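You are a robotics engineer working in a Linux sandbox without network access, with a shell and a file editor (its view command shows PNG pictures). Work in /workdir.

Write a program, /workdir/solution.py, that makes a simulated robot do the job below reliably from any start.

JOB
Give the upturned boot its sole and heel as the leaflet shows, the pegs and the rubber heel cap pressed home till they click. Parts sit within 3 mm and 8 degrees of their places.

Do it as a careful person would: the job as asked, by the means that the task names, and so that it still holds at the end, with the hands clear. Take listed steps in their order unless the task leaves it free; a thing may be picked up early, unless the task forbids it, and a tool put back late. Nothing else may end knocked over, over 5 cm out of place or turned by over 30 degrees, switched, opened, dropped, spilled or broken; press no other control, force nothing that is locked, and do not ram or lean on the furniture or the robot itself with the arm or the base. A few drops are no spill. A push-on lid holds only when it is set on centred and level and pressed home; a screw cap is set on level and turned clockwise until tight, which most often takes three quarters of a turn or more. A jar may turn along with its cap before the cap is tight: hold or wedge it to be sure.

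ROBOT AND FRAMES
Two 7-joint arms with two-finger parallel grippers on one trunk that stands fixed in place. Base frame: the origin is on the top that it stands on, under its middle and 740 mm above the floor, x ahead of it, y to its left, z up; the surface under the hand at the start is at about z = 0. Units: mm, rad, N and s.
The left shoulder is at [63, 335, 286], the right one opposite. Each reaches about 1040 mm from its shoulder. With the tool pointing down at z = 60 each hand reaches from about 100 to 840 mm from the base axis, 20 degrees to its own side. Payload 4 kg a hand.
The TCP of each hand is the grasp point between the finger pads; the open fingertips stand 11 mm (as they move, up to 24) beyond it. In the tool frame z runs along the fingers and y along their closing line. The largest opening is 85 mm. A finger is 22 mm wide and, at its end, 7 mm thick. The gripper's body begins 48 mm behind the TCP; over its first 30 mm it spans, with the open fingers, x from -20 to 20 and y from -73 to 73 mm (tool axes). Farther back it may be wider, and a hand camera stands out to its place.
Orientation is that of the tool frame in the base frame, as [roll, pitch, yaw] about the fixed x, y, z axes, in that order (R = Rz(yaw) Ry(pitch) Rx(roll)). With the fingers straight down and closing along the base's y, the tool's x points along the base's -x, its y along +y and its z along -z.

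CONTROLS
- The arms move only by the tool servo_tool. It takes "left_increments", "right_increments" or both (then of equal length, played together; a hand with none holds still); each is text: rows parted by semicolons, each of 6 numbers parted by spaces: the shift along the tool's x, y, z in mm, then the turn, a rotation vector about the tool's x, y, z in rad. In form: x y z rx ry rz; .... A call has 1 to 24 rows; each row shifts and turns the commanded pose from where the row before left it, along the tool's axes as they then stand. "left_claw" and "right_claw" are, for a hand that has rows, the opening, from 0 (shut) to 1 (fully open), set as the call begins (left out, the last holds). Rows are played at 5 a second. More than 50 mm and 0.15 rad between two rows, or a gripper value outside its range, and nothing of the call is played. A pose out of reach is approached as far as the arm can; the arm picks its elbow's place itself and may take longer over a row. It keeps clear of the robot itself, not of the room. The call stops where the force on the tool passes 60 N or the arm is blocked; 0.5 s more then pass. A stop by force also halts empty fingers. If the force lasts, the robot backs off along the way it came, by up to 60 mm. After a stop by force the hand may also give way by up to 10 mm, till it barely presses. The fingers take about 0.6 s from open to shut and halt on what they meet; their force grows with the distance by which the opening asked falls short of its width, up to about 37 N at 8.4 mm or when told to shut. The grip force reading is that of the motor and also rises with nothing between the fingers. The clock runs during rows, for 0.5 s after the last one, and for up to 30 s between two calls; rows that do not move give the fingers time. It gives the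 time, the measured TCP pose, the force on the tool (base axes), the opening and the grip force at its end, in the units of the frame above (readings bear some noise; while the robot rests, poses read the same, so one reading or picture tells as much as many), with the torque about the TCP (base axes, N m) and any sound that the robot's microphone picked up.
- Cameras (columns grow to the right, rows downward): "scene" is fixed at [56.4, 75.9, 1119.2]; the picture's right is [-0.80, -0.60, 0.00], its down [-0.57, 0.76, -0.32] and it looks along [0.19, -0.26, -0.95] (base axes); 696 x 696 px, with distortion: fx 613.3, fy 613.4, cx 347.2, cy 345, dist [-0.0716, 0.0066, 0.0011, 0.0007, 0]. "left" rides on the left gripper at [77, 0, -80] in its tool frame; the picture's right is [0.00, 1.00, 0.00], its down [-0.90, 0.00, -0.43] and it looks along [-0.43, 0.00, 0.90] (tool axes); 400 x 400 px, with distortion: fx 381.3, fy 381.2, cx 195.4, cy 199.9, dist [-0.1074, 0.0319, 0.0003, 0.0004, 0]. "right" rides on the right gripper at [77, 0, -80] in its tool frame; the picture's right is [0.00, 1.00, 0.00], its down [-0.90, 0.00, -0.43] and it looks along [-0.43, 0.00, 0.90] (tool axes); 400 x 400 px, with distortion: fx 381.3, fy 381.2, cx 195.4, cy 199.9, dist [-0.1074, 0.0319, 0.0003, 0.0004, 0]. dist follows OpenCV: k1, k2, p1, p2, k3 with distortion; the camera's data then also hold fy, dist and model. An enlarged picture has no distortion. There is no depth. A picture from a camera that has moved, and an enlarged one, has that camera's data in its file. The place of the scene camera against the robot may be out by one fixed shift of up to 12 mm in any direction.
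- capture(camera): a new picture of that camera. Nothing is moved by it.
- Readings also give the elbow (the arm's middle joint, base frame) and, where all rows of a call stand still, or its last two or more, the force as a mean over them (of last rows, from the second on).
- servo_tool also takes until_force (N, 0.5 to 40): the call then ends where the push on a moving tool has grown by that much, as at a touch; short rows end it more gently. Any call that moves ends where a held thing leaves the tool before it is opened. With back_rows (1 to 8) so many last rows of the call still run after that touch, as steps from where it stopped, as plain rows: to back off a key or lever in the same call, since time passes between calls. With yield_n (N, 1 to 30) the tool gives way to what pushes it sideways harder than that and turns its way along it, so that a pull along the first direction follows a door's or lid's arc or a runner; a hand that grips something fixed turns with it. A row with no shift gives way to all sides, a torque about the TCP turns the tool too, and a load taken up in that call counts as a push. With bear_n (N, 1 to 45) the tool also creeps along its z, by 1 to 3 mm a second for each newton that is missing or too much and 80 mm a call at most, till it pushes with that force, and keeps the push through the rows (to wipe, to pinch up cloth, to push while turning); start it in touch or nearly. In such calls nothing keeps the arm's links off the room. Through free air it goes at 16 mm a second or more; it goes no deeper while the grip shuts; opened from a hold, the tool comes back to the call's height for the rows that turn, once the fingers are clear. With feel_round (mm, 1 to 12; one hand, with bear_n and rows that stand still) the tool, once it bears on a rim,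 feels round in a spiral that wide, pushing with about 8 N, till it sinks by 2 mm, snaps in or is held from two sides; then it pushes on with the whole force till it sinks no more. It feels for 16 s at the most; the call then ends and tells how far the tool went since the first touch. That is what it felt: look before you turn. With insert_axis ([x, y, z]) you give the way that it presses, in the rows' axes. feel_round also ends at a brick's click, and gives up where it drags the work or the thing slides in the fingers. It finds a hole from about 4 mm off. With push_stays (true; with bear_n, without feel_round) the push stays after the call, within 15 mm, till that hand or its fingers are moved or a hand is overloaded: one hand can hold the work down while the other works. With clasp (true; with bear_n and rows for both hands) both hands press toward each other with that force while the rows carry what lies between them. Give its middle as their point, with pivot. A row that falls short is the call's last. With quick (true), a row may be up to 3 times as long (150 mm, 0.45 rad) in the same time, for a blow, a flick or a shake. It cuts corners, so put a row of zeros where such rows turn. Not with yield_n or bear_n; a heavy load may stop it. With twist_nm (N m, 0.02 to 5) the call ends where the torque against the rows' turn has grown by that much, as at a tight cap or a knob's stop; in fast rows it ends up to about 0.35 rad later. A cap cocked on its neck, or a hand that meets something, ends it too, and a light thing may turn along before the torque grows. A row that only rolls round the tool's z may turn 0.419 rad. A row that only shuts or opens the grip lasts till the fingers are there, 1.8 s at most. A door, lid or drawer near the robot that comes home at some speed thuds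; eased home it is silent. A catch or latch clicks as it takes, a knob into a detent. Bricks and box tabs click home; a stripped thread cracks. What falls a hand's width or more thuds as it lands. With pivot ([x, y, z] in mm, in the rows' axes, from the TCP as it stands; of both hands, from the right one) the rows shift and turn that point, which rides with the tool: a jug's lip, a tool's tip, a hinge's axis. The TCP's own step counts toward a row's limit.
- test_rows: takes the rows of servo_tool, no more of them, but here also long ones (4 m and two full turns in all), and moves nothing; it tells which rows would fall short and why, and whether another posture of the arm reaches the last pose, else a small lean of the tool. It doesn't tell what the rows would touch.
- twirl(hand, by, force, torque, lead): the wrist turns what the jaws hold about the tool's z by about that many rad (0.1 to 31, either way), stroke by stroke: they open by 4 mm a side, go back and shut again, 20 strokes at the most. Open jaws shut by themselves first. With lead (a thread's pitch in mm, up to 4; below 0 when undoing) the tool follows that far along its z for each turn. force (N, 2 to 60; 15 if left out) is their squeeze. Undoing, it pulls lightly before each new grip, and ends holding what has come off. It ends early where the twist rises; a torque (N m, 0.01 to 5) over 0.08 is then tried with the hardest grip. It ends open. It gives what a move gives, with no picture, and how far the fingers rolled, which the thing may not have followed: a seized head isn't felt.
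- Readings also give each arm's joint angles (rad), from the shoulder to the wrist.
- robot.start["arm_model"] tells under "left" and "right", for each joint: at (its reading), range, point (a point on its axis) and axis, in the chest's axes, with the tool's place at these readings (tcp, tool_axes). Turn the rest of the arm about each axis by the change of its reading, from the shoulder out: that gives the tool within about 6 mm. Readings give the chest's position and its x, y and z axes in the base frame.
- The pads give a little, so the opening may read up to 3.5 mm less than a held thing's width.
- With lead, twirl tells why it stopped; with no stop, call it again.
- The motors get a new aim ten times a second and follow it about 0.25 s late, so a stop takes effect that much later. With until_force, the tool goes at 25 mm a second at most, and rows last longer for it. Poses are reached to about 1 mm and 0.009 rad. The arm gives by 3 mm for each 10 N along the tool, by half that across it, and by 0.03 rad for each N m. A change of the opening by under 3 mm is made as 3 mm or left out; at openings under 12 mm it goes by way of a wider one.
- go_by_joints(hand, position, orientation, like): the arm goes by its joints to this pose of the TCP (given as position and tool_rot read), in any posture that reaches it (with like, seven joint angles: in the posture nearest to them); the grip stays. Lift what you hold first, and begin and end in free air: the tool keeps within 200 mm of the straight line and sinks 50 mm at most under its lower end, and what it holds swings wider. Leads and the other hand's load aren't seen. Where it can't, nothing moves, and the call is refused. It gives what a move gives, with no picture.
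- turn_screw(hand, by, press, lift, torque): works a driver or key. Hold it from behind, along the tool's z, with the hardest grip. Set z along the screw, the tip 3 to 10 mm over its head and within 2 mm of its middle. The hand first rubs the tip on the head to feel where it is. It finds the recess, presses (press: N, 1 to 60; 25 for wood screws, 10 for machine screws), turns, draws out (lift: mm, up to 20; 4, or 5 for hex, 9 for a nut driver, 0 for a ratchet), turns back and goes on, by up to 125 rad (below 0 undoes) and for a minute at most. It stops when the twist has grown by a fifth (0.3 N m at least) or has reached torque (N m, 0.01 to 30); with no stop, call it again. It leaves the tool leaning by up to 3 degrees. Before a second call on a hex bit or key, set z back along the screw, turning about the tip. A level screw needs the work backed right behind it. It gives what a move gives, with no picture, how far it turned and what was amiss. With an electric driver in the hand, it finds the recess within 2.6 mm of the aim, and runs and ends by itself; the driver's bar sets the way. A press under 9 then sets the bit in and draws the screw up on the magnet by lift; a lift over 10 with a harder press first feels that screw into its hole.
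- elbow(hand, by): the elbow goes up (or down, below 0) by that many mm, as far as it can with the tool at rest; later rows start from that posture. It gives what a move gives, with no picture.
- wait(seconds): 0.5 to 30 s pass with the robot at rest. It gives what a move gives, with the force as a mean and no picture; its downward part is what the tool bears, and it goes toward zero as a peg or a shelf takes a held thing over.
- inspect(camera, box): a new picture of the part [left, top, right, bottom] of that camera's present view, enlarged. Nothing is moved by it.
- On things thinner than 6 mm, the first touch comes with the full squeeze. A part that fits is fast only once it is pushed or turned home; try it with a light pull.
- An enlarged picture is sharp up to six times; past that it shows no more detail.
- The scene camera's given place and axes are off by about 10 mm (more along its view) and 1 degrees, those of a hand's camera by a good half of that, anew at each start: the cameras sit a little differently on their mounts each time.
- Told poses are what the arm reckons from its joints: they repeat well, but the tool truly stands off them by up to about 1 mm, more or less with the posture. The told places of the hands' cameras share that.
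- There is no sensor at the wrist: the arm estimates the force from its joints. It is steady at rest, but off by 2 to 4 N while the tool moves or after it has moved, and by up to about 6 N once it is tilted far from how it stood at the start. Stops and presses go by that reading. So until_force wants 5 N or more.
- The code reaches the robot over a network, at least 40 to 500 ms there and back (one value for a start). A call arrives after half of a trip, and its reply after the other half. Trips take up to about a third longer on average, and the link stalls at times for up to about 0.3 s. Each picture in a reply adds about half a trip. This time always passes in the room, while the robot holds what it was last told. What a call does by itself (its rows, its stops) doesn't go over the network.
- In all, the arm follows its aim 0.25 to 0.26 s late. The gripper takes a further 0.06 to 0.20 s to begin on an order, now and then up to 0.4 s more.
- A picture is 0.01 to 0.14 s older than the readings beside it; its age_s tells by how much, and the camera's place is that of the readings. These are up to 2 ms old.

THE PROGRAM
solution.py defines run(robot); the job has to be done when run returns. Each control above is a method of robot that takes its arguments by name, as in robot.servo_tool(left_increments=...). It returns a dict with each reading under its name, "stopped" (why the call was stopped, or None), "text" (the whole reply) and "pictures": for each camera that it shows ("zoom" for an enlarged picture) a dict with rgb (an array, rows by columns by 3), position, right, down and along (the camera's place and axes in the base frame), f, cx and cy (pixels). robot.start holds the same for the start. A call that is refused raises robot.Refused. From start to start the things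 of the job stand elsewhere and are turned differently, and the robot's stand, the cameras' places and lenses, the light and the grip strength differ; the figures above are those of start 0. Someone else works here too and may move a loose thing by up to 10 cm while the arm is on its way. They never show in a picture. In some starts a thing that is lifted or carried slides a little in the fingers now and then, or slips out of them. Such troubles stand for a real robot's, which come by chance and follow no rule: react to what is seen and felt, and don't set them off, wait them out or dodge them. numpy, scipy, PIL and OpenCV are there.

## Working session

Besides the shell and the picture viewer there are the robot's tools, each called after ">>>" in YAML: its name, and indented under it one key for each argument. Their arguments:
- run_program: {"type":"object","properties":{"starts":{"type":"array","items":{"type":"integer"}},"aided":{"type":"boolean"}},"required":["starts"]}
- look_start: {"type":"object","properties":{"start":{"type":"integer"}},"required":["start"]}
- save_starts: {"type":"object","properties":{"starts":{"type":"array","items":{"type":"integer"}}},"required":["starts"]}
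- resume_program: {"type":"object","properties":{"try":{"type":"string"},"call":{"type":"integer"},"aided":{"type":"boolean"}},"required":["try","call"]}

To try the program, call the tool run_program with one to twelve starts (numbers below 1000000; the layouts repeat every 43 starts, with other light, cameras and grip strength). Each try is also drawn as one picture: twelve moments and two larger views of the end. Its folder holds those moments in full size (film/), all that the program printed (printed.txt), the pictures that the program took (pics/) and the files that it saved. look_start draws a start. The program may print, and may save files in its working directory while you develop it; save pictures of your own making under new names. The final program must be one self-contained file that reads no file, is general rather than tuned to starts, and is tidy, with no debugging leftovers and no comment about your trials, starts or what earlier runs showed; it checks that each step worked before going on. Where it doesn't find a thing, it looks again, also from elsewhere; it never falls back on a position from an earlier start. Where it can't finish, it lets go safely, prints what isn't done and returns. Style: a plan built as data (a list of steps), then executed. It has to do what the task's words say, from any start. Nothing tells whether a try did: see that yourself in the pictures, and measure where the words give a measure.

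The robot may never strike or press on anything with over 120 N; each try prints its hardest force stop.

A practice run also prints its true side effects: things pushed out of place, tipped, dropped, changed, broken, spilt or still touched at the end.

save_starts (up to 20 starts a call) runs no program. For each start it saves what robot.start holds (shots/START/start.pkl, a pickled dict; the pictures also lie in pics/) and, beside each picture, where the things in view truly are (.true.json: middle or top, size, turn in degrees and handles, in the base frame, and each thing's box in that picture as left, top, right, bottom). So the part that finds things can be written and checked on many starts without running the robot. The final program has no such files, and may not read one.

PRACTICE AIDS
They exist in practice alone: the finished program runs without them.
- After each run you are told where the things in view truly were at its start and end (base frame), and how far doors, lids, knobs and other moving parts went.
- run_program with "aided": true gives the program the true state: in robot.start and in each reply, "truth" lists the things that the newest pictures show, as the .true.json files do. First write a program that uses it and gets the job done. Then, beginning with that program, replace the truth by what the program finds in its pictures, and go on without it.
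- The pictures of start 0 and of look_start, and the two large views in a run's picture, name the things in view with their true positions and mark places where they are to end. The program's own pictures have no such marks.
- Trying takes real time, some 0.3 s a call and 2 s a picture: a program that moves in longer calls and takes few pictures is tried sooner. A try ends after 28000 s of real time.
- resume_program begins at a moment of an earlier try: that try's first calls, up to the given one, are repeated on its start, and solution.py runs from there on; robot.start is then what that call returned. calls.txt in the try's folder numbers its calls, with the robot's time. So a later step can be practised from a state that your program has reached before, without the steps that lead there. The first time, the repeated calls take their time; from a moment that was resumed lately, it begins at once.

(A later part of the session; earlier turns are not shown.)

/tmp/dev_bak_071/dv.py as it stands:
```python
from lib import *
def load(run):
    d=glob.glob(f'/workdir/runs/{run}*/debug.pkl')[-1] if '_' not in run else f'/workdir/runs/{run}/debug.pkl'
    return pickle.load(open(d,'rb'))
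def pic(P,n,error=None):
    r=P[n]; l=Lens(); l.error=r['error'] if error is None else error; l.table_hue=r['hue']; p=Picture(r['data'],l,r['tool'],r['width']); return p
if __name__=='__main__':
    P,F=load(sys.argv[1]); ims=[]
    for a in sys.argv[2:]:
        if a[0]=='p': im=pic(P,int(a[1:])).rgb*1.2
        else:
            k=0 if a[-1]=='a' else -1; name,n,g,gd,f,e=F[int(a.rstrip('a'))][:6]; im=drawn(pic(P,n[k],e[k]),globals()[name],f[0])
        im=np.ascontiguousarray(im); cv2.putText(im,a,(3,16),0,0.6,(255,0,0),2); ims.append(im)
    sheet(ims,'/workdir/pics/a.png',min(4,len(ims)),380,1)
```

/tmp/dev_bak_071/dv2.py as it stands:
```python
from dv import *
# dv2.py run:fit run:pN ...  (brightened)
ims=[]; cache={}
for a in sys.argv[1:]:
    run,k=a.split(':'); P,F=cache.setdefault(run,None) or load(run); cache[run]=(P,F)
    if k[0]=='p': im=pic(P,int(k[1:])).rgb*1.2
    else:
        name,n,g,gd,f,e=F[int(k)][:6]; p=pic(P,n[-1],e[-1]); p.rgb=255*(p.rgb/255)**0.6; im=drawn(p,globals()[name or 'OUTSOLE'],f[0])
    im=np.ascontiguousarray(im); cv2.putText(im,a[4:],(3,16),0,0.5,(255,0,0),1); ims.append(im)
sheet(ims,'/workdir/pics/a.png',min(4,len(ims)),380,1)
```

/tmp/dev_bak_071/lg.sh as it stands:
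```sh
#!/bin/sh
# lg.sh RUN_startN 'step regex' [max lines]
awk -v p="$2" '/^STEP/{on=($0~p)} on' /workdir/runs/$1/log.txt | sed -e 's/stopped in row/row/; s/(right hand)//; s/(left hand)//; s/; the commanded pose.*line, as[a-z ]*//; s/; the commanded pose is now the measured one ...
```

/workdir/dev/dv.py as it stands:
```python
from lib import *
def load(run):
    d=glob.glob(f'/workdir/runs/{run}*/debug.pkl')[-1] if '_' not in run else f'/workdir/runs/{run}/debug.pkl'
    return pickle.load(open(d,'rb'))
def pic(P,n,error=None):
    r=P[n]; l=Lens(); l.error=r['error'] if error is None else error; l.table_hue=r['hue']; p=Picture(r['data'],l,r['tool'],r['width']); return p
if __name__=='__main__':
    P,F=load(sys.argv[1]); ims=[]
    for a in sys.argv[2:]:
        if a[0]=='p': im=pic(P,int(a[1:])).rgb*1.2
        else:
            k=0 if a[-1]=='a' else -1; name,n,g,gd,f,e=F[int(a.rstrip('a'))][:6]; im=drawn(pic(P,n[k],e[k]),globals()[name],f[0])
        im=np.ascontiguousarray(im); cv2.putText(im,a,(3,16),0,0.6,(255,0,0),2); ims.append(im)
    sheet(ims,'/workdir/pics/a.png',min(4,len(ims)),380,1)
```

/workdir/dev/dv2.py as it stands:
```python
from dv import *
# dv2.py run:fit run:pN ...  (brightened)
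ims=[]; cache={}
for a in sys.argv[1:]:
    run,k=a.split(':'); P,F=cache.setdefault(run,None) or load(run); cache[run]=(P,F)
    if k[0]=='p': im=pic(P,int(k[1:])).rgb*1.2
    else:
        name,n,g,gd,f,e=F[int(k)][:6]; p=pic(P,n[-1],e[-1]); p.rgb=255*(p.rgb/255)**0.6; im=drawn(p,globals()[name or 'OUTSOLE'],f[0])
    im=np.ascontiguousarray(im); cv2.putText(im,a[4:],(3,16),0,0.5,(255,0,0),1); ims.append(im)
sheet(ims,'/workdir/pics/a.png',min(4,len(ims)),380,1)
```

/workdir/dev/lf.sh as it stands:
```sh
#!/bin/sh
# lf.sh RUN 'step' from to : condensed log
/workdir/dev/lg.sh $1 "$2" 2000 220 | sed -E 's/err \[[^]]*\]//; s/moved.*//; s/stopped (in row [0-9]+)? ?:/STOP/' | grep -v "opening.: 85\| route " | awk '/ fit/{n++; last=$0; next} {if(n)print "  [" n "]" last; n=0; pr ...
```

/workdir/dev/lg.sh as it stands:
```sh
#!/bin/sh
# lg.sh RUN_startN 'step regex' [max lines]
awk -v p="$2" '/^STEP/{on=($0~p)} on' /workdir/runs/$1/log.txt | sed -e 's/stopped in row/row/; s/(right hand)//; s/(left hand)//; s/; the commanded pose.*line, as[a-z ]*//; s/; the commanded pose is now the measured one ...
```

>>> run_program:
  starts: [308,248,351,377,227,228,229,230,231,232,233,234]

```text
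start 308: the program ran to its end; ended at 3071 s after 1074 calls; force stops 0; side effects: none; picture: runs/122_start308/film.png
truly, at the start (base frame, mm): leather midsole middle [187.0, 153.0, 9.0], turned -152.0 degrees; rubber outsole middle [-169.0, 74.0, 11.0], turned -152.0 degrees; brown heel lift middle [460.0, -108.0, 19.0], turned -42.0 degrees; cream heel lift middle [333.0, 4.0, 19.0], turned -42.0 degrees; red heel lift middle [397.0, -52.0, 19.0], turned -42.0 degrees; steel shank middle [268.0, -71.0, 19.0], turned -42.0 degrees; cork filler middle [332.0, -127.0, 19.0], turned -42.0 degrees; beech peg middle [72.0, -124.0, 21.0], turned -33.0 degrees; beech peg middle [106.0, -145.0, 21.0], turned -33.0 degrees; beech peg middle [139.0, -167.0, 21.0], turned -33.0 degrees; rubber heel cap middle [395.0, -184.0, 21.0], turned -42.0 degrees; leaflet middle [354.0, 272.0, 133.0], turned -45.0 degrees; heel board middle [362.0, -94.0, 9.0], turned -42.0 degrees; peg block middle [106.0, -145.0, 8.0], turned -33.0 degrees
truly, at the end (base frame, mm): leather midsole middle [121.0, 46.0, 150.0], turned -45.0 degrees; rubber outsole middle [121.0, 45.0, 154.0], turned -46.0 degrees; brown heel lift middle [72.0, 92.0, 154.0], turned -45.0 degrees; cream heel lift middle [72.0, 92.0, 159.0], turned -45.0 degrees; red heel lift middle [73.0, 93.0, 163.0], turned -45.0 degrees; rubber heel cap middle [279.0, 49.0, 24.0], turned 49.0 degrees; sole board middle [-122.0, 215.0, 14.0], turned -34.0 degrees
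peg 1: probe [1.4 0. ] @147 | rubber outsole: it yields, and has to be taken by its middle @430 | rubber heel cap: the right arm stop: LEFT; the commanded pose is @623 | refused @668x13 | rubber heel cap: the right hand did not get where it was sent @676x4 | rubber heel cap: it was not found @990x6 | rubber heel cap: the right arm took another posture than was pla @1574 | Not done: rubber heel cap, alignment of the soles. @3070

start 248: the program ran to its end; ended at 2936 s after 960 calls; force stops 0; side effects: none; picture: runs/122_start248/film.png
truly, at the start (base frame, mm): leather midsole middle [195.0, 142.0, 9.0], turned -131.0 degrees; rubber outsole middle [-137.0, 183.0, 18.0], turned 46.0 degrees; brown heel lift middle [494.0, -118.0, 19.0], turned -51.0 degrees; cream heel lift middle [387.0, 14.0, 19.0], turned -51.0 degrees; red heel lift middle [441.0, -53.0, 19.0], turned -51.0 degrees; steel shank middle [310.0, -50.0, 19.0], turned -51.0 degrees; cork filler middle [364.0, -116.0, 19.0], turned -51.0 degrees; beech peg middle [139.0, -99.0, 21.0], turned -44.0 degrees; beech peg middle [168.0, -127.0, 21.0], turned -44.0 degrees; beech peg middle [197.0, -155.0, 21.0], turned -44.0 degrees; rubber heel cap middle [416.0, -182.0, 21.0], turned -51.0 degrees; heel board middle [399.0, -87.0, 9.0], turned -51.0 degrees
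truly, at the end (base frame, mm): leather midsole middle [195.0, 142.0, 9.0], turned -131.0 degrees; rubber outsole middle [-137.0, 183.0, 18.0], turned 46.0 degrees; brown heel lift middle [494.0, -118.0, 19.0], turned -51.0 degrees; cream heel lift middle [387.0, 14.0, 19.0], turned -51.0 degrees; red heel lift middle [441.0, -53.0, 19.0], turned -51.0 degrees; steel shank middle [310.0, -50.0, 19.0], turned -51.0 degrees; cork filler middle [364.0, -116.0, 19.0], turned -51.0 degrees; beech peg middle [63.0, -11.0, 3.0], turned -8.0 degrees; beech peg middle [72.0, 77.0, 152.0], turned -29.0 degrees; beech peg middle [89.0, 94.0, 152.0], turned 42.0 degrees; rubber heel cap middle [416.0, -182.0, 21.0], turned -51.0 degrees; peg block middle [169.0, -128.0, 8.0], turned -44.0 degrees; spindle middle [780.0, -502.0, 24.0], turned -45.0 degrees; spindle board middle [754.0, -540.0, 13.0], turned -45.0 degrees; link plate middle [792.0, -601.0, 20.0], turned 45.0 degrees; heel board middle [399.0, -87.0, 9.0], turned -51.0 degrees
peg 1: the left arm stop: LEFT; the commanded pose is now the me @192 | peg 1: press @194 | peg 2: the right arm stop: LEFT; the commanded pose is now the m @323 | peg 2: press @325x7 | peg 2: set_down @386x6 | refused @397x5 | peg 2: the right arm took another posture than was planned @403 | peg 2: it does not lie where it was seen @561 | peg 3: it was not found @1158x5 | peg 3: drag_out @2768x7 | peg 3: no hand could take it where it lay @2787x7 | Not done: peg 3, steel shank, cork filler, leather midsole, rubb @2935

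start 351: the program ran to its end; ended at 818 s after 382 calls; force stops 0; side effects: none; picture: runs/122_start351/film.png
truly, at the start (base frame, mm): leather midsole middle [187.0, 153.0, 9.0], turned -152.0 degrees; rubber outsole middle [-169.0, 74.0, 11.0], turned -152.0 degrees; brown heel lift middle [460.0, -108.0, 19.0], turned -42.0 degrees; cream heel lift middle [333.0, 4.0, 19.0], turned -42.0 degrees; red heel lift middle [397.0, -52.0, 19.0], turned -42.0 degrees; steel shank middle [268.0, -71.0, 19.0], turned -42.0 degrees; cork filler middle [332.0, -127.0, 19.0], turned -42.0 degrees; beech peg middle [72.0, -124.0, 21.0], turned -33.0 degrees; beech peg middle [106.0, -145.0, 21.0], turned -33.0 degrees; beech peg middle [140.0, -167.0, 21.0], turned -33.0 degrees; rubber heel cap middle [395.0, -184.0, 21.0], turned -42.0 degrees; leaflet middle [354.0, 273.0, 133.0], turned -45.0 degrees; heel board middle [362.0, -94.0, 9.0], turned -42.0 degrees
truly, at the end (base frame, mm): leather midsole middle [121.0, 46.0, 150.0], turned -45.0 degrees; rubber outsole middle [121.0, 46.0, 154.0], turned -45.0 degrees; brown heel lift middle [72.0, 94.0, 154.0], turned -45.0 degrees; cream heel lift middle [72.0, 93.0, 159.0], turned -45.0 degrees; red heel lift middle [74.0, 93.0, 163.0], turned -44.0 degrees; beech peg middle [72.0, 77.0, 152.0], turned -135.0 degrees; beech peg middle [89.0, 94.0, 152.0], turned 44.0 degrees; beech peg middle [64.0, 101.0, 152.0], turned -30.0 degrees; rubber heel cap middle [73.0, 92.0, 170.0], turned -45.0 degrees; leaflet middle [354.0, 273.0, 133.0], turned -45.0 degrees; peg block middle [106.0, -145.0, 8.0], turned -32.0 degrees; heel board middle [362.0, -94.0, 9.0], turned -42.0 degrees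; sole board middle [-122.0, 215.0, 14.0], turned -34.0 degrees
peg 2: probe [-0.7  1.2] @226 | rubber outsole: it yields, and has to be taken by its middle @461 | refused @487x5 | rubber outsole: the left hand did not get where it was sent @490x2 | rubber outsole: set_down @498 | The sole and the heel are fitted. @817

start 377: the program ran to its end; ended at 748 s after 345 calls; force stops 0; side effects: none; picture: runs/122_start377/film.png
truly, at the start (base frame, mm): leather midsole middle [195.0, 142.0, 9.0], turned -131.0 degrees; rubber outsole middle [-138.0, 183.0, 18.0], turned 46.0 degrees; brown heel lift middle [494.0, -118.0, 19.0], turned -51.0 degrees; cream heel lift middle [387.0, 14.0, 19.0], turned -51.0 degrees; red heel lift middle [441.0, -52.0, 19.0], turned -51.0 degrees; steel shank middle [310.0, -50.0, 19.0], turned -51.0 degrees; cork filler middle [364.0, -116.0, 19.0], turned -51.0 degrees; rubber heel cap middle [417.0, -182.0, 21.0], turned -51.0 degrees; heel board middle [399.0, -87.0, 9.0], turned -51.0 degrees; peg block middle [168.0, -127.0, 8.0], turned -44.0 degrees
truly, at the end (base frame, mm): leather midsole middle [121.0, 46.0, 150.0], turned -45.0 degrees; rubber outsole middle [121.0, 46.0, 154.0], turned -45.0 degrees; brown heel lift middle [72.0, 93.0, 154.0], turned -45.0 degrees; cream heel lift middle [72.0, 92.0, 159.0], turned -45.0 degrees; red heel lift middle [73.0, 93.0, 163.0], turned -45.0 degrees; beech peg middle [71.0, 77.0, 152.0], turned -45.0 degrees; beech peg middle [88.0, 94.0, 153.0], turned -1.0 degrees; beech peg middle [64.0, 101.0, 152.0], turned -40.0 degrees; rubber heel cap middle [73.0, 92.0, 170.0], turned -45.0 degrees; leaflet middle [262.0, 358.0, 133.0], turned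 -44.0 degrees; peg block middle [168.0, -127.0, 8.0], turned -44.0 degrees; heel board middle [399.0, -87.0, 9.0], turned -51.0 degrees; sole board middle [-127.0, 199.0, 14.0], turned -29.0 degrees
leather midsole: probe [1.4 0. ] @369 | rubber outsole: it yields, and has to be taken by its middle @522 | The sole and the heel are fitted. @747

start 227: the program ran to its end; ended at 700 s after 327 calls; force stops 0; side effects: none; picture: runs/122_start227/film.png
truly, at the start (base frame, mm): leather midsole middle [259.0, 388.0, 15.0], turned -167.0 degrees; rubber outsole middle [236.0, 231.0, 24.0], turned 121.0 degrees; brown heel lift middle [459.0, -329.0, 19.0], turned -88.0 degrees; cream heel lift middle [454.0, -159.0, 19.0], turned -88.0 degrees; red heel lift middle [457.0, -245.0, 19.0], turned -88.0 degrees; steel shank middle [355.0, -163.0, 19.0], turned -88.0 degrees; cork filler middle [357.0, -248.0, 19.0], turned -88.0 degrees; rubber heel cap middle [359.0, -333.0, 21.0], turned -88.0 degrees; leaflet middle [633.0, 100.0, 133.0], turned -89.0 degrees; heel board middle [402.0, -247.0, 9.0], turned -88.0 degrees
truly, at the end (base frame, mm): leather midsole middle [317.0, 46.0, 150.0], turned -90.0 degrees; rubber outsole middle [317.0, 46.0, 154.0], turned -90.0 degrees; brown heel lift middle [317.0, 115.0, 154.0], turned -90.0 degrees; cream heel lift middle [316.0, 115.0, 159.0], turned -90.0 degrees; red heel lift middle [317.0, 114.0, 163.0], turned -90.0 degrees; beech peg middle [329.0, 104.0, 152.0], turned -150.0 degrees; beech peg middle [317.0, 126.0, 152.0], turned -120.0 degrees; rubber heel cap middle [317.0, 113.0, 170.0], turned -90.0 degrees; peg block middle [150.0, -80.0, 8.0], turned -121.0 degrees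; leaflet middle [633.0, 100.0, 133.0], turned -89.0 degrees; heel board middle [402.0, -247.0, 9.0], turned -88.0 degrees; sole board middle [288.0, 310.0, 14.0], turned -81.0 degrees
cork filler: settle True @406 | The sole and the heel are fitted. @699

start 228: the program ran to its end; ended at 637 s after 334 calls; force stops 0; side effects: none; picture: runs/122_start228/film.png
truly, at the start (base frame, mm): leather midsole middle [143.0, 114.0, 7.0], turned 12.0 degrees; rubber outsole middle [370.0, 113.0, 14.0], turned 51.0 degrees; brown heel lift middle [411.0, -382.0, 19.0], turned -86.0 degrees; cream heel lift middle [399.0, -212.0, 19.0], turned -86.0 degrees; red heel lift middle [405.0, -298.0, 19.0], turned -86.0 degrees; steel shank middle [300.0, -220.0, 19.0], turned -86.0 degrees; cork filler middle [306.0, -305.0, 19.0], turned -86.0 degrees; beech peg middle [76.0, -158.0, 21.0], turned -74.0 degrees; beech peg middle [86.0, -197.0, 21.0], turned -74.0 degrees; beech peg middle [97.0, -235.0, 21.0], turned -74.0 degrees; rubber heel cap middle [311.0, -390.0, 21.0], turned -86.0 degrees; leaflet middle [591.0, 88.0, 133.0], turned -90.0 degrees; heel board middle [351.0, -302.0, 9.0], turned -86.0 degrees
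truly, at the end (base frame, mm): leather midsole middle [268.0, -3.0, 150.0], turned -90.0 degrees; rubber outsole middle [268.0, -3.0, 154.0], turned -90.0 degrees; brown heel lift middle [267.0, 64.0, 154.0], turned -90.0 degrees; cream heel lift middle [267.0, 64.0, 159.0], turned -89.0 degrees; red heel lift middle [267.0, 64.0, 163.0], turned -90.0 degrees; beech peg middle [255.0, 54.0, 152.0], turned -75.0 degrees; beech peg middle [279.0, 54.0, 152.0], turned -120.0 degrees; beech peg middle [267.0, 76.0, 152.0], turned 120.0 degrees; rubber heel cap middle [267.0, 63.0, 170.0], turned -90.0 degrees; peg block middle [88.0, -197.0, 8.0], turned -73.0 degrees; heel board middle [351.0, -302.0, 9.0], turned -86.0 degrees; leaflet middle [591.0, 88.0, 133.0], turned -90.0 degrees; sole board middle [327.0, 267.0, 14.0], turned -90.0 degrees
refused @263 | rubber outsole: it yields, and has to be taken by its middle @431 | The sole and the heel are fitted. @637

start 229: the program ran to its end; ended at 707 s after 353 calls; force stops 0; side effects: none; picture: runs/122_start229/film.png
truly, at the start (base frame, mm): leather midsole middle [369.0, 301.0, 11.0], turned 97.0 degrees; rubber outsole middle [99.0, 146.0, 7.0], turned -38.0 degrees; brown heel lift middle [402.0, -380.0, 19.0], turned -92.0 degrees; cream heel lift middle [409.0, -211.0, 19.0], turned -92.0 degrees; red heel lift middle [406.0, -296.0, 19.0], turned -92.0 degrees; steel shank middle [310.0, -208.0, 19.0], turned -92.0 degrees; cork filler middle [306.0, -293.0, 19.0], turned -92.0 degrees; rubber heel cap middle [302.0, -377.0, 21.0], turned -92.0 degrees; leaflet middle [571.0, 81.0, 133.0], turned -94.0 degrees; heel board middle [351.0, -295.0, 9.0], turned -92.0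 degrees; peg block middle [194.0, -253.0, 8.0], turned -105.0 degrees
truly, at the end (base frame, mm): leather midsole middle [268.0, -3.0, 150.0], turned -90.0 degrees; rubber outsole middle [268.0, -3.0, 154.0], turned -90.0 degrees; brown heel lift middle [267.0, 65.0, 154.0], turned -90.0 degrees; cream heel lift middle [267.0, 65.0, 159.0], turned -90.0 degrees; red heel lift middle [267.0, 65.0, 163.0], turned -90.0 degrees; rubber heel cap middle [267.0, 63.0, 170.0], turned -90.0 degrees; peg block middle [194.0, -253.0, 8.0], turned -105.0 degrees; leaflet middle [571.0, 81.0, 133.0], turned -94.0 degrees; heel board middle [351.0, -295.0, 9.0], turned -92.0 degrees; sole board middle [265.0, 241.0, 14.0], turned -92.0 degrees
peg 1: probe [-1.4  0. ] @192 | cork filler: the right arm stop: LEFT; the commanded pose is now @360 | rubber outsole: it yields, and has to be taken by its middle @495 | The sole and the heel are fitted. @707

start 230: the program ran to its end; ended at 641 s after 337 calls; force stops 0; side effects: none; picture: runs/122_start230/film.png
truly, at the start (base frame, mm): leather midsole middle [181.0, 183.0, 5.0], turned 86.0 degrees; rubber outsole middle [192.0, 433.0, 12.0], turned -9.0 degrees; brown heel lift middle [450.0, -238.0, 19.0], turned -92.0 degrees; cream heel lift middle [456.0, -69.0, 19.0], turned -92.0 degrees; red heel lift middle [453.0, -154.0, 19.0], turned -92.0 degrees; steel shank middle [357.0, -66.0, 19.0], turned -92.0 degrees; cork filler middle [354.0, -151.0, 19.0], turned -92.0 degrees; beech peg middle [251.0, -26.0, 21.0], turned -111.0 degrees; rubber heel cap middle [350.0, -236.0, 21.0], turned -92.0 degrees; leaflet middle [624.0, 224.0, 133.0], turned -84.0 degrees; peg block middle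 [237.0, -64.0, 8.0], turned -111.0 degrees; heel board middle [399.0, -153.0, 9.0], turned -92.0 degrees
truly, at the end (base frame, mm): leather midsole middle [318.0, 147.0, 150.0], turned -90.0 degrees; rubber outsole middle [318.0, 147.0, 154.0], turned -90.0 degrees; brown heel lift middle [317.0, 215.0, 154.0], turned -90.0 degrees; cream heel lift middle [317.0, 215.0, 159.0], turned -90.0 degrees; red heel lift middle [317.0, 214.0, 163.0], turned -90.0 degrees; beech peg middle [329.0, 204.0, 152.0], turned -135.0 degrees; rubber heel cap middle [317.0, 213.0, 170.0], turned -90.0 degrees; peg block middle [237.0, -64.0, 8.0], turned -111.0 degrees; leaflet middle [624.0, 224.0, 133.0], turned -84.0 degrees; heel board middle [399.0, -153.0, 9.0], turned -92.0 degrees; sole board middle [293.0, 427.0, 14.0], turned -77.0 degrees
rubber outsole: it yields, and has to be taken by its middle @401 | rubber outsole: the fingers met something on their way down @423 | The sole and the heel are fitted. @641

start 231: the program ran to its end; ended at 618 s after 339 calls; force stops 0; side effects: none; picture: runs/122_start231/film.png
truly, at the start (base frame, mm): leather midsole middle [380.0, 228.0, 11.0], turned -166.0 degrees; rubber outsole middle [147.0, 129.0, 6.0], turned -95.0 degrees; brown heel lift middle [407.0, -281.0, 19.0], turned -97.0 degrees; cream heel lift middle [428.0, -113.0, 19.0], turned -97.0 degrees; red heel lift middle [417.0, -198.0, 19.0], turned -97.0 degrees; steel shank middle [329.0, -102.0, 19.0], turned -97.0 degrees; cork filler middle [319.0, -186.0, 19.0], turned -97.0 degrees; beech peg middle [99.0, -39.0, 21.0], turned -79.0 degrees; beech peg middle [107.0, -78.0, 21.0], turned -79.0 degrees; beech peg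 middle [114.0, -117.0, 21.0], turned -79.0 degrees; rubber heel cap middle [308.0, -270.0, 21.0], turned -97.0 degrees; leaflet middle [591.0, 67.0, 133.0], turned -90.0 degrees; heel board middle [363.0, -192.0, 9.0], turned -97.0 degrees
truly, at the end (base frame, mm): leather midsole middle [267.0, 47.0, 150.0], turned -91.0 degrees; rubber outsole middle [267.0, 47.0, 154.0], turned -91.0 degrees; brown heel lift middle [267.0, 115.0, 154.0], turned -90.0 degrees; cream heel lift middle [267.0, 115.0, 159.0], turned -90.0 degrees; red heel lift middle [267.0, 114.0, 163.0], turned -90.0 degrees; beech peg middle [279.0, 104.0, 152.0], turned -120.0 degrees; rubber heel cap middle [267.0, 113.0, 170.0], turned -90.0 degrees; peg block middle [107.0, -78.0, 8.0], turned -80.0 degrees; heel board middle [363.0, -192.0, 9.0], turned -97.0 degrees; leaflet middle [591.0, 67.0, 133.0], turned -90.0 degrees; sole board middle [342.0, 352.0, 14.0], turned -87.0 degrees
rubber outsole: it yields, and has to be taken by its middle @415 | The sole and the heel are fitted. @618

start 232: the program ran to its end; ended at 613 s after 307 calls; force stops 0; side effects: none; picture: runs/122_start232/film.png
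truly, at the start (base frame, mm): leather midsole middle [174.0, 90.0, 5.0], turned -56.0 degrees; rubber outsole middle [292.0, 308.0, 12.0], turned 52.0 degrees; brown heel lift middle [465.0, -338.0, 19.0], turned -93.0 degrees; cream heel lift middle [473.0, -169.0, 19.0], turned -93.0 degrees; red heel lift middle [469.0, -254.0, 19.0], turned -93.0 degrees; steel shank middle [373.0, -165.0, 19.0], turned -93.0 degrees; cork filler middle [369.0, -250.0, 19.0], turned -93.0 degrees; beech peg middle [240.0, -117.0, 21.0], turned -87.0 degrees; beech peg middle [242.0, -157.0, 21.0], turned -87.0 degrees; beech peg middle [244.0, -197.0, 21.0], turned -87.0 degrees; rubber heel cap middle [365.0, -335.0, 21.0], turned -93.0 degrees; leaflet middle [641.0, 67.0, 133.0], turned -90.0 degrees
truly, at the end (base frame, mm): leather midsole middle [317.0, 47.0, 150.0], turned -90.0 degrees; rubber outsole middle [317.0, 47.0, 154.0], turned -90.0 degrees; brown heel lift middle [317.0, 115.0, 154.0], turned -90.0 degrees; cream heel lift middle [316.0, 114.0, 159.0], turned -90.0 degrees; red heel lift middle [316.0, 114.0, 163.0], turned -91.0 degrees; beech peg middle [329.0, 104.0, 152.0], turned -83.0 degrees; beech peg middle [317.0, 126.0, 152.0], turned -22.0 degrees; rubber heel cap middle [317.0, 113.0, 170.0], turned -90.0 degrees; peg block middle [241.0, -156.0, 8.0], turned -87.0 degrees; leaflet middle [641.0, 67.0, 133.0], turned -90.0 degrees; heel board middle [414.0, -252.0, 9.0], turned -93.0 degrees; sole board middle [411.0, 305.0, 14.0], turned -85.0 degrees
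The sole and the heel are fitted. @613

start 233: the program ran to its end; ended at 639 s after 339 calls; force stops 0; side effects: none; picture: runs/122_start233/film.png
truly, at the start (base frame, mm): leather midsole middle [481.0, 111.0, 8.0], turned 97.0 degrees; rubber outsole middle [286.0, 159.0, 9.0], turned 1.0 degrees; brown heel lift middle [474.0, -370.0, 19.0], turned -90.0 degrees; cream heel lift middle [472.0, -200.0, 19.0], turned -90.0 degrees; red heel lift middle [473.0, -286.0, 19.0], turned -90.0 degrees; steel shank middle [373.0, -202.0, 19.0], turned -90.0 degrees; cork filler middle [374.0, -287.0, 19.0], turned -90.0 degrees; beech peg middle [275.0, -150.0, 21.0], turned -103.0 degrees; beech peg middle [265.0, -189.0, 21.0], turned -103.0 degrees; rubber heel cap middle [374.0, -372.0, 21.0], turned -90.0 degrees; leaflet middle [641.0, -9.0, 133.0], turned -91.0 degrees; spindle middle [396.0, -856.0, 24.0], turned -90.0 degrees; heel board middle [419.0, -287.0, 9.0], turned -90.0 degrees; spindle board middle [352.0, -865.0, 13.0], turned -90.0 degrees
truly, at the end (base frame, mm): leather midsole middle [318.0, -3.0, 150.0], turned -90.0 degrees; rubber outsole middle [318.0, -4.0, 154.0], turned -90.0 degrees; brown heel lift middle [317.0, 65.0, 154.0], turned -90.0 degrees; cream heel lift middle [316.0, 64.0, 159.0], turned -90.0 degrees; red heel lift middle [317.0, 64.0, 163.0], turned -90.0 degrees; beech peg middle [305.0, 54.0, 152.0], turned -179.0 degrees; beech peg middle [329.0, 54.0, 152.0], turned -91.0 degrees; beech peg middle [317.0, 76.0, 152.0], turned -61.0 degrees; rubber heel cap middle [317.0, 63.0, 170.0], turned -90.0 degrees; peg block middle [265.0, -189.0, 8.0], turned -104.0 degrees; leaflet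 middle [641.0, -9.0, 133.0], turned -91.0 degrees; heel board middle [419.0, -287.0, 9.0], turned -90.0 degrees; sole board middle [394.0, 284.0, 14.0], turned -81.0 degrees
leather midsole: probe [ 0.7 -1.2] @380 | rubber outsole: it yields, and has to be taken by its middle @420 | The sole and the heel are fitted. @638

start 234: the program ran to its end; ended at 597 s after 310 calls; force stops 0; side effects: none; picture: runs/122_start234/film.png
truly, at the start (base frame, mm): leather midsole middle [390.0, 465.0, 13.0], turned -128.0 degrees; rubber outsole middle [243.0, 236.0, 15.0], turned 101.0 degrees; brown heel lift middle [450.0, -264.0, 19.0], turned -96.0 degrees; cream heel lift middle [468.0, -95.0, 19.0], turned -96.0 degrees; red heel lift middle [459.0, -180.0, 19.0], turned -96.0 degrees; steel shank middle [369.0, -85.0, 19.0], turned -96.0 degrees; cork filler middle [360.0, -170.0, 19.0], turned -96.0 degrees; beech peg middle [136.0, -11.0, 21.0], turned -63.0 degrees; beech peg middle [155.0, -47.0, 21.0], turned -63.0 degrees; beech peg middle [173.0, -83.0, 21.0], turned -63.0 degrees; rubber heel cap middle [350.0, -254.0, 21.0], turned -96.0 degrees; leaflet middle [633.0, 202.0, 133.0], turned -90.0 degrees; heel board middle [404.0, -175.0, 9.0], turned -96.0 degrees; sole board middle [316.0, 359.0, 14.0], turned -71.0 degrees; peg block middle [155.0, -47.0, 8.0], turned -63.0 degrees
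truly, at the end (base frame, mm): leather midsole middle [318.0, 97.0, 150.0], turned -90.0 degrees; rubber outsole middle [318.0, 97.0, 154.0], turned -90.0 degrees; brown heel lift middle [317.0, 165.0, 154.0], turned -90.0 degrees; cream heel lift middle [317.0, 164.0, 159.0], turned -90.0 degrees; red heel lift middle [316.0, 164.0, 163.0], turned -90.0 degrees; beech peg middle [329.0, 154.0, 152.0], turned -90.0 degrees; beech peg middle [317.0, 176.0, 152.0], turned -45.0 degrees; rubber heel cap middle [317.0, 163.0, 170.0], turned -90.0 degrees; peg block middle [155.0, -47.0, 8.0], turned -63.0 degrees; heel board middle [404.0, -175.0, 9.0], turned -96.0 degrees; leaflet middle [633.0, 202.0, 133.0], turned -90.0 degrees; sole board middle [316.0, 359.0, 14.0], turned -71.0 degrees
The sole and the heel are fitted. @597
```

```bash
cd /workdir; dev/lf.sh 122_start308 'rubber heel cap' 1 120 | sed 's/head pan.*//'
```

```text
STEP rubber heel cap call 289
 r reach t603 #291 [ 373.2 -193.7 127.3] w57.3/0 F[ 1. 1. -0.] 
 [2] fit81 CAP p[78] (384.72 -174.83 15.19 | 0.69 0.75 -41.46) sup 0.96 
 grip right (12.71 -0.57 24.06 | 180.00 10.00 90.00) pitch -10 cost 0.0 side 1 cpu 0.1
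 r line t608 #295 [ 373.2 -193.7 127.3] w56.3/0 F[ 1. 1. -0.] o56.0 
 r reach t611 #296 [ 399.2 -179. 83.5] w56.3/0 F[-1. -1. 0.] 
 [1] fit82 CAP p[78, 79] (384.83 -174.89 17.05 | -0.20 0.38 -41.54) sup 0.93 
 r line t613 #298 [ 397.1 -180.7 64.6] w56.3/0 F[ 0. -1. 0.] u15 
 r line t615 #299 [ 394.1 -183.8 41. ] w56.3/0 F[-1. -0. 2.] u8 
 r line t617 #300 [ 394.1 -183.8 41. ] w45.1/31 F[-0. -0. 2.] o27.0 
 r line t618 #301 [ 394.1 -183.8 86. ] w45.1/30 F[-1. 1. -1.] 
 [1] fit83 None p[80] (384.37 -175.36 61.59 | -0.67 0.29 -41.77) sup 0.92 
 r reach t624 #304 [ 72.7 91.6 213.9] w27.2/0 F[ 0. -1. 0.] STOP the held thing left the tool heard: thud
>>> rubber heel cap: the right arm was stopped on its way: STOP the held thing left the tool
 r reach t628 #306 [232.7 45.7 115.4] w27.2/0 F[-1. 1. 0.] 
 r reach t636 #310 [120.3 34.1 258.4] w85.1/0 F[-1. 1. -1.] 
 r reach t641 #312 [ 373. -194.5 127. ] w85.1/0 F[-2. 2. 1.] 
>>> refused
 REFUSED the right arm refused a move: it found no way there; nothing 
>>> refused
 REFUSED the right arm refused a move: it found no way there; nothing 
 r line t675 #324 [-208. 30.4 190. ] w85.1/0 F[-0. -1. 1.] right hand out of reach, approached as far as the arm can: ro
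 r line t676 #325 [-208. 30.4 190. ] w85.1/0 F[-0. -1. 1.] right hand out of reach, approached as far as the arm can: ro
 r reach t676 #325 [-208. 30.4 127.4] w85.1/0 F[-0. -1. 1.] right hand out of reach, approached as far as the arm can: r
>>> rubber heel cap: the right hand did not get where it was sent
 r reach t676 #325 [232.9 45.5 115.5] w85.1/0 F[-0. -1. 1.] right hand out of reach, approached as far as the arm can: r
>>> refused
 REFUSED the right arm refused a move: it found no way there; nothing 
>>> refused
 REFUSED the right arm refused a move: it found no way there; nothing 
 r line t685 #326 [-219.8 17.1 270.2] w85.1/0 F[-2. 0. -1.] right hand out of reach, approached as far as the arm can: r
 r line t686 #327 [-219.8 17.1 270.2] w85.1/0 F[-2. 0. -1.] right hand out of reach, approached as far as the arm can: r
 r reach t686 #327 [234.3 38.3 115.5] w85.1/0 F[-2. 0. -1.] right hand out of reach, approached as far as the arm can: r
>>> rubber heel cap: the right hand did not get where it was sent
>>> refused
 REFUSED the right arm refused a move: it found no way there; nothing 
>>> refused
 REFUSED the right arm refused a move: it found no way there; nothing 
 r line t691 #328 [-215.8 7.5 226.6] w85.1/0 F[-2. 0. -0.] right hand out of reach, approached as far as the arm can: ro
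 r line t692 #329 [-215.8 7.5 226.6] w85.1/0 F[-2. 0. -0.] right hand out of reach, approached as far as the arm can: ro
 r reach t692 #329 [241.8 48.9 113.8] w85.1/0 F[-2. 0. -0.] right hand out of reach, approached as far as the arm can: r
>>> rubber heel cap: the right hand did not get where it was sent
 r reach t727 #340 [241.8 48.9 113.8] w85.1/0 F[-2. 0. 2.] 
 r reach t731 #343 [132. 64.9 258.5] w85.1/0 F[-2. -1. -0.] 
 r reach t736 #345 [ 380.3 -203. 127.4] w85.1/0 F[-3. 2. 1.] 
>>> refused
 REFUSED the right arm refused a move: it found no way there; nothing 
>>> refused
 REFUSED the right arm refused a move: it found no way there; nothing 
 r line t756 #352 [-209. 28.4 127.4] w85.1/0 F[-1. -0. 0.] 
 r reach t756 #352 [-209. 28.4 127.4] w85.1/0 F[-1. -0. 0.] 
 l reach t760 #354 [328.6 61.2 660. ] w72.0/0 F[1. 1. 2.] 
 l reach t764 #355 [320.7 260. 330. ] w72.0/0 F[ 3. -0. 1.] 
 r reach t778 #359 [162.8 -81.4 276.9] w85.1/0 F[-1. 1. -1.] 
 r reach t782 #361 [ 215.8 -240.1 310. ] w85.1/0 F[-1. 1. 0.] 
 l reach t784 #362 [349.4 120.9 287.7] w72.0/0 F[1. 2. 0.] 
 l reach t791 #365 [390.8 105.5 137.5] w84.8/0 F[ 2. -1. 1.] 
 l reach t827 #374 [-148.3 91.7 227.7] w84.8/0 F[3. 1. 1.] 
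 l reach t848 #379 [512.1 3. 137.2] w84.8/0 F[ 2. -0. 0.] 
 l reach t848 #380 [-127.1 -100.8 267.9] w84.8/0 F[ 2. -0. 0.] 
 l reach t848 #380 [-123.3 -153.6 267.9] w84.8/0 F[ 2. -0. 0.] 
 l reach t848 #380 [-191.2 -68.2 227.3] w84.8/0 F[ 2. -0. 0.] 
 l reach t848 #380 [-143.3 7.1 227.3] w84.8/0 F[ 2. -0. 0.] 
 l reach t873 #383 [131.1 -70. 232.7] w84.8/0 F[2. 1. 0.] 
 l reach t882 #386 [148.2 160.1 228.9] w84.8/0 F[-0. -1. 1.] 
 r reach t887 #388 [ 427. -428.5 660. ] w85.1/0 F[-0. 3. -1.] 
 r reach t890 #389 [ 194.7 -482.2 217.6] w85.1/0 F[-2. -1. 1.] 
 r reach t894 #391 [ 429.3 -342.1 277.2] w85.1/0 F[-1. 0. 0.] 
 l reach t909 #398 [ 2.6 508.7 273.6] w84.8/0 F[1. 0. 0.] 
 r reach t912 #400 [ 446.3 -226.6 400. ] w85.1/0 F[-2. 0. -1.] 
 l reach t909 #400 [-123.3 -248.6 232.4] w84.8/0 F[1. 0. 0.] 
 r reach t925 #403 [ 38.9 -523.2 218.1] w85.1/0 F[-0. -0. 1.] 
 l reach t928 #405 [ 59.9 509.9 310. ] w84.8/0 F[ 2. 1. -1.] 
 l reach t936 #406 [-155.3 418.7 267.7] w84.8/0 F[ 3. 2. -1.] 
 r reach t940 #408 [ 267.3 -575.9 277.4] w85.1/0 F[-1. 1. -1.] 
 l reach t943 #410 [ 32.4 553.9 274.2] w84.8/0 F[ 2. -0. 0.] 
 r reach t947 #412 [ 13.6 -625.8 277.3] w85.1/0 F[0. 1. 0.] 
 r reach t951 #414 [ 553.6 -602. 276.9] w85.1/0 F[-1. 0. 0.] 
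 l reach t943 #415 [-193. 456.8 267.6] w84.8/0 F[ 2. -0. 0.] 
 l reach t943 #415 [-207. 388.5 228.2] w84.8/0 F[ 2. -0. 0.] 
 l reach t943 #415 [-193. 393.7 232.1] w84.8/0 F[ 2. -0. 0.] 
 l reach t982 #416 [-125.7 513.6 172.2] w84.8/0 F[ 1. 1. -1.] 
 r reach t991 #419 [-209.2 -541.7 277.1] w85.1/0 F[-1. -0. 2.] 
>>> rubber heel cap: it was not found
 r reach t1012 #425 [241.8 49.5 113.8] w85.1/0 F[ 0. -1. -0.] 
 r reach t1016 #428 [131.1 65.4 258.5] w85.1/0 F[-1. 0. -0.] 
 r reach t1024 #430 [ 380.5 -203.8 127.3] w85.1/0 F[-1. 1. 0.] 
 r reach t1024 #431 [-208.4 30.2 127.3] w85.1/0 F[-1. 1. 0.] 
 r reach t1058 #440 [-217.6 22.3 127.3] w85.1/0 F[-2. 0. 1.] 
 r reach t1058 #441 [518.3 -8.1 127.4] w85.1/0 F[-2. 0. 1.] 
 r reach t1087 #449 [516.2 4. 127.4] w85.1/0 F[-0. 1. 1.] 
 r reach t1091 #451 [159.4 -83. 275.7] w85.1/0 F[-1. 2. -0.] 
 r reach t1097 #455 [ -30.1 -174.2 310. ] w85.1/0 F[ 1. 0. -2.] 
 l reach t1122 #462 [362.6 96. 287.7] w84.8/0 F[1. 1. 1.] 
 l reach t1126 #464 [367.1 138.7 137.4] w84.8/0 F[0. 1. 1.] 
 r reach t1134 #468 [ 406.3 -130.1 400. ] w85.1/0 F[-2. -1. 0.] 
 l reach t1151 #474 [-41.6 124.8 267.7] w84.8/0 F[ 3. -1. -1.] 
 l reach t1154 #476 [-145.4 -21.3 267.9] w84.8/0 F[-0. 1. 1.] 
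 l reach t1173 #484 [257.2 235.5 227.5] w84.8/0 F[-0. -2. 1.] 
 r reach t1176 #486 [ 292. -341.7 262.7] w85.1/0 F[-0. -0. -1.] 
 r reach t1206 #498 [-166.4 245. 225. ] w85.1/0 F[-2. 2. -0.] 
 l reach t1211 #500 [ 194.7 -286.4 172.1] w84.8/0 F[1. 1. 0.] 
 l reach t1216 #502 [259.9 -16.5 400. ] w84.8/0 F[ 1. -1. 2.] 
 r reach t1206 #502 [ 497.4 -330.6 276.5] w85.1/0 F[-2. 2. -0.] 
 r reach t1206 #502 [ 495.7 -327.2 276.5] w85.1/0 F[-2. 2. -0.] 
 r reach t1206 #502 [ 495.9 -323.5 276.5] w85.1/0 F[-2. 2. -0.] 
 r reach t1206 #502 [ 498. -320.3 276.5] w85.1/0 F[-2. 2. -0.] 
 r reach t1206 #502 [ 501.3 -318.5 276.5] w85.1/0 F[-2. 2. -0.] 
 r reach t1206 #502 [ 500.6 -332.7 276.5] w85.1/0 F[-2. 2. -0.] 
 l reach t1244 #503 [ 445.4 -240.6 268. ] w84.8/0 F[ 2. -0. 0.] 
 r reach t1206 #504 [129.8 -69.3 330. ] w85.1/0 F[-2. 2. -0.] 
 r reach t1206 #504 [ 389. -140.1 660. ] w85.1/0 F[-2. 2. -0.] 
 r reach t1275 #512 [ 149.9 -174.2 310. ] w85.1/0 F[-1. 0. 2.] 
 l reach t1299 #520 [-192.1 266.9 287.1] w84.8/0 F[ 2. -1. -0.] 
 r reach t1303 #522 [ 554.6 -204.9 276.5] w85.1/0 F[-2. 3. -0.] 
 r reach t1314 #526 [ -64.9 -486.1 262.7] w85.1/0 F[-1. -0. 0.] 
 r reach t1320 #528 [-233. -279.9 277.1] w85.1/0 F[-2. -2. -0.] 
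 r reach t1330 #532 [ 312.2 -601. 277. ] w85.1/0 F[-0. 0. 1.] 
 l reach t1337 #534 [-178.5 442.8 267.5] w84.8/0 F[ 0. -2. -0.] 
 r reach t1341 #536 [ -40.5 -633.2 277.1] w85.1/0 F[-1. 1. -1.] 
```

View /workdir/runs/122_start308/film.png

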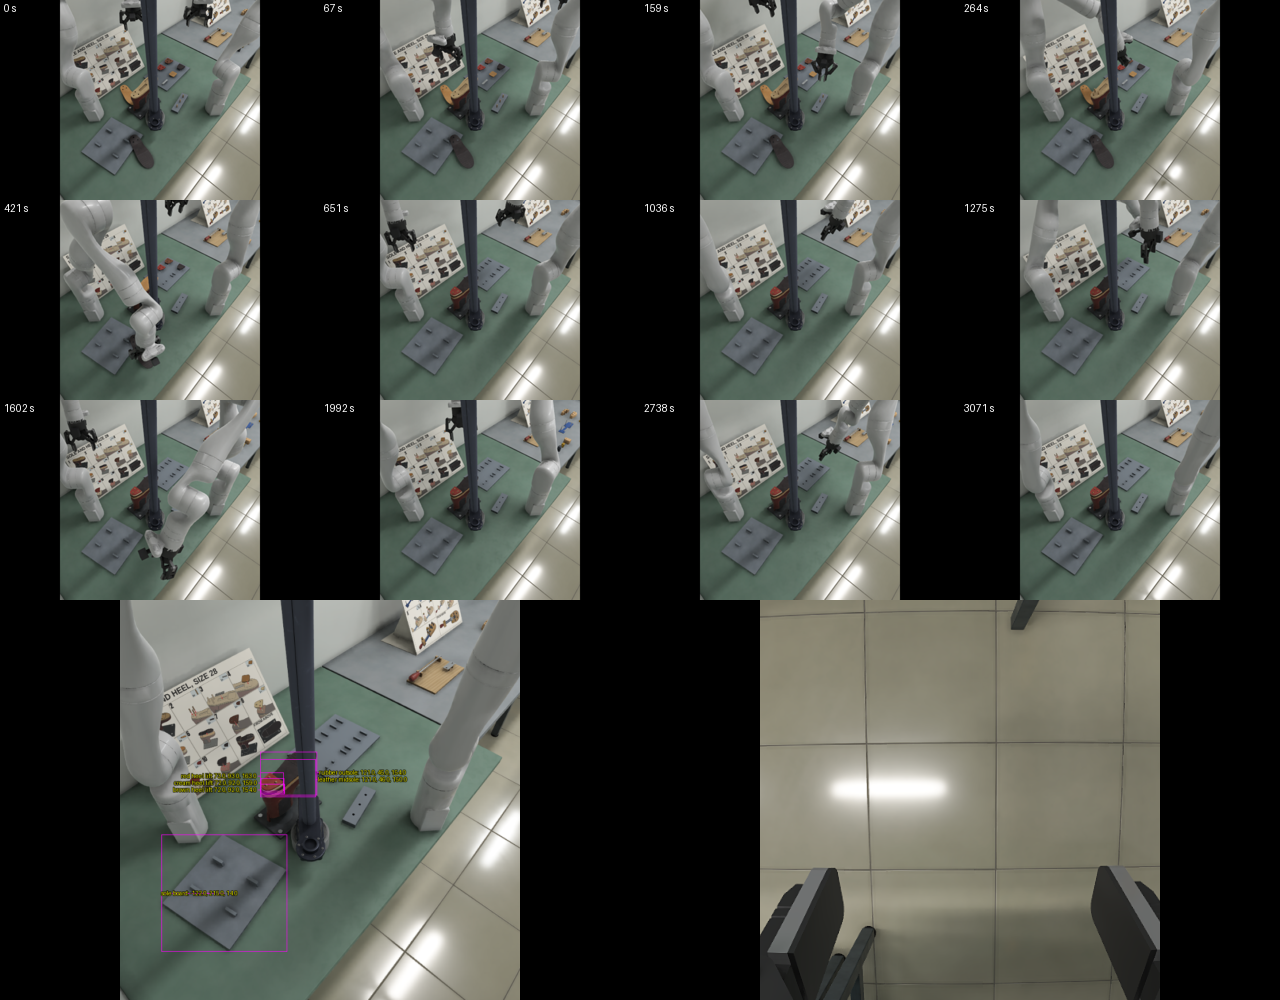

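```bash
cd /workdir/dev; grep -n "fit.* CAP\|STEP rubber heel" ../runs/122_start308/log.txt | head -20 | cut -c1-160; python3 dv2.py 122_start308:p81 122_start308:p82 122_start308:p84 122_start308:p85 122_start308:p86 122_start308:p87 122_start308:p89 122_start308:p90
```

```text
289:STEP rubber heel cap call 289
292:   fit80 CAP p[77] (384.83 -174.79 15.34 | 0.04 0.12 -41.59) sup 0.91 moved [-0.34 -0.04 -1.69  0.04  0.12  0.41]
293:   fit81 CAP p[78] (384.72 -174.83 15.19 | 0.69 0.75 -41.46) sup 0.96 moved [ 0.02 -0.14 -0.3   0.65  0.64  0.12]
297:   fit82 CAP p[78, 79] (384.83 -174.89 17.05 | -0.20 0.38 -41.54) sup 0.93 moved [ 0.05  0.13  1.95 -0.89 -0.38 -0.07]
500:   fit84 CAP p[136] (172.14 12.69 159.09 | -0.06 -0.08 -96.08) sup 0.52 moved [-0.9  -3.53 10.94 -0.06 -0.09  5.92]
501:   fit85 CAP p[136] (171.22 12.59 161.43 | -2.90 -3.90 -97.39) sup 0.61 moved [-1.09 -4.41 14.13 -2.74 -4.01  4.5 ]
502:   fit86 CAP p[136] (174.28 13.15 154.53 | 2.68 5.41 -95.56) sup 0.60 moved [ -2.66  -1.67   4.53   1.41 -11.62   6.6 ]
503:   fit87 CAP p[136] (172.59 11.38 158.42 | -1.33 -7.69 -98.48) sup 0.56 moved [ 2.87 -3.27 11.58 -0.57  9.45  3.55]
504:   fit88 CAP p[136] (173.02 11.36 157.99 | 2.24 -1.74 -97.96) sup 0.51 moved [  0.07   0.06  10.64 -14.88  -1.04   4.28]
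505:   fit89 CAP p[136] (173.52 11.42 157.74 | -8.10 -0.80 -97.05) sup 0.71 moved [-0.1  -4.04  8.95  9.12 -1.87  4.66]
506:   fit90 CAP p[137] (172.73 12.23 162.08 | -13.02 -4.21 -101.45) sup 0.44 moved [-1.   -1.95  4.8  -5.11 -2.54 -4.94]
573:   fit91 CAP p[166] (163.43 22.62 161.46 | 0.11 -0.09 -79.66) sup 0.63 moved [ 0.45 -5.16 13.31  0.11 -0.08 10.34]
574:   fit92 CAP p[166] (168.94 21.08 151.15 | 8.07 -4.03 -83.18) sup 0.68 moved [ 1.71 -1.39  3.74  8.3  -3.54  7.09]
575:   fit93 CAP p[166] (165.50 22.47 160.64 | 11.32 17.19 -77.07) sup 0.72 moved [-0.45 -3.47  8.47  7.45  1.22 12.3 ]
576:   fit94 CAP p[166] (172.72 19.21 142.85 | 7.39 -15.80 -87.13) sup 0.66 moved [ 1.06  1.53 -2.65  8.21  1.57  2.66]
577:   fit95 CAP p[166] (170.87 20.71 148.79 | 16.00 -3.40 -84.13) sup 0.61 moved [ 2.27 -0.21  1.1  -1.01 -1.58  6.59]
578:   fit96 CAP p[166] (168.20 23.67 149.85 | -18.90 -6.79 -89.67) sup 0.48 moved [-1.33 -1.28  2.67 -1.69 -6.56 -1.79]
579:   fit97 CAP p[167] (165.91 22.04 159.18 | 10.24 16.97 -76.03) sup 0.58 moved [ 0.92  0.43 -1.27 -1.38 -0.03  1.02]
```

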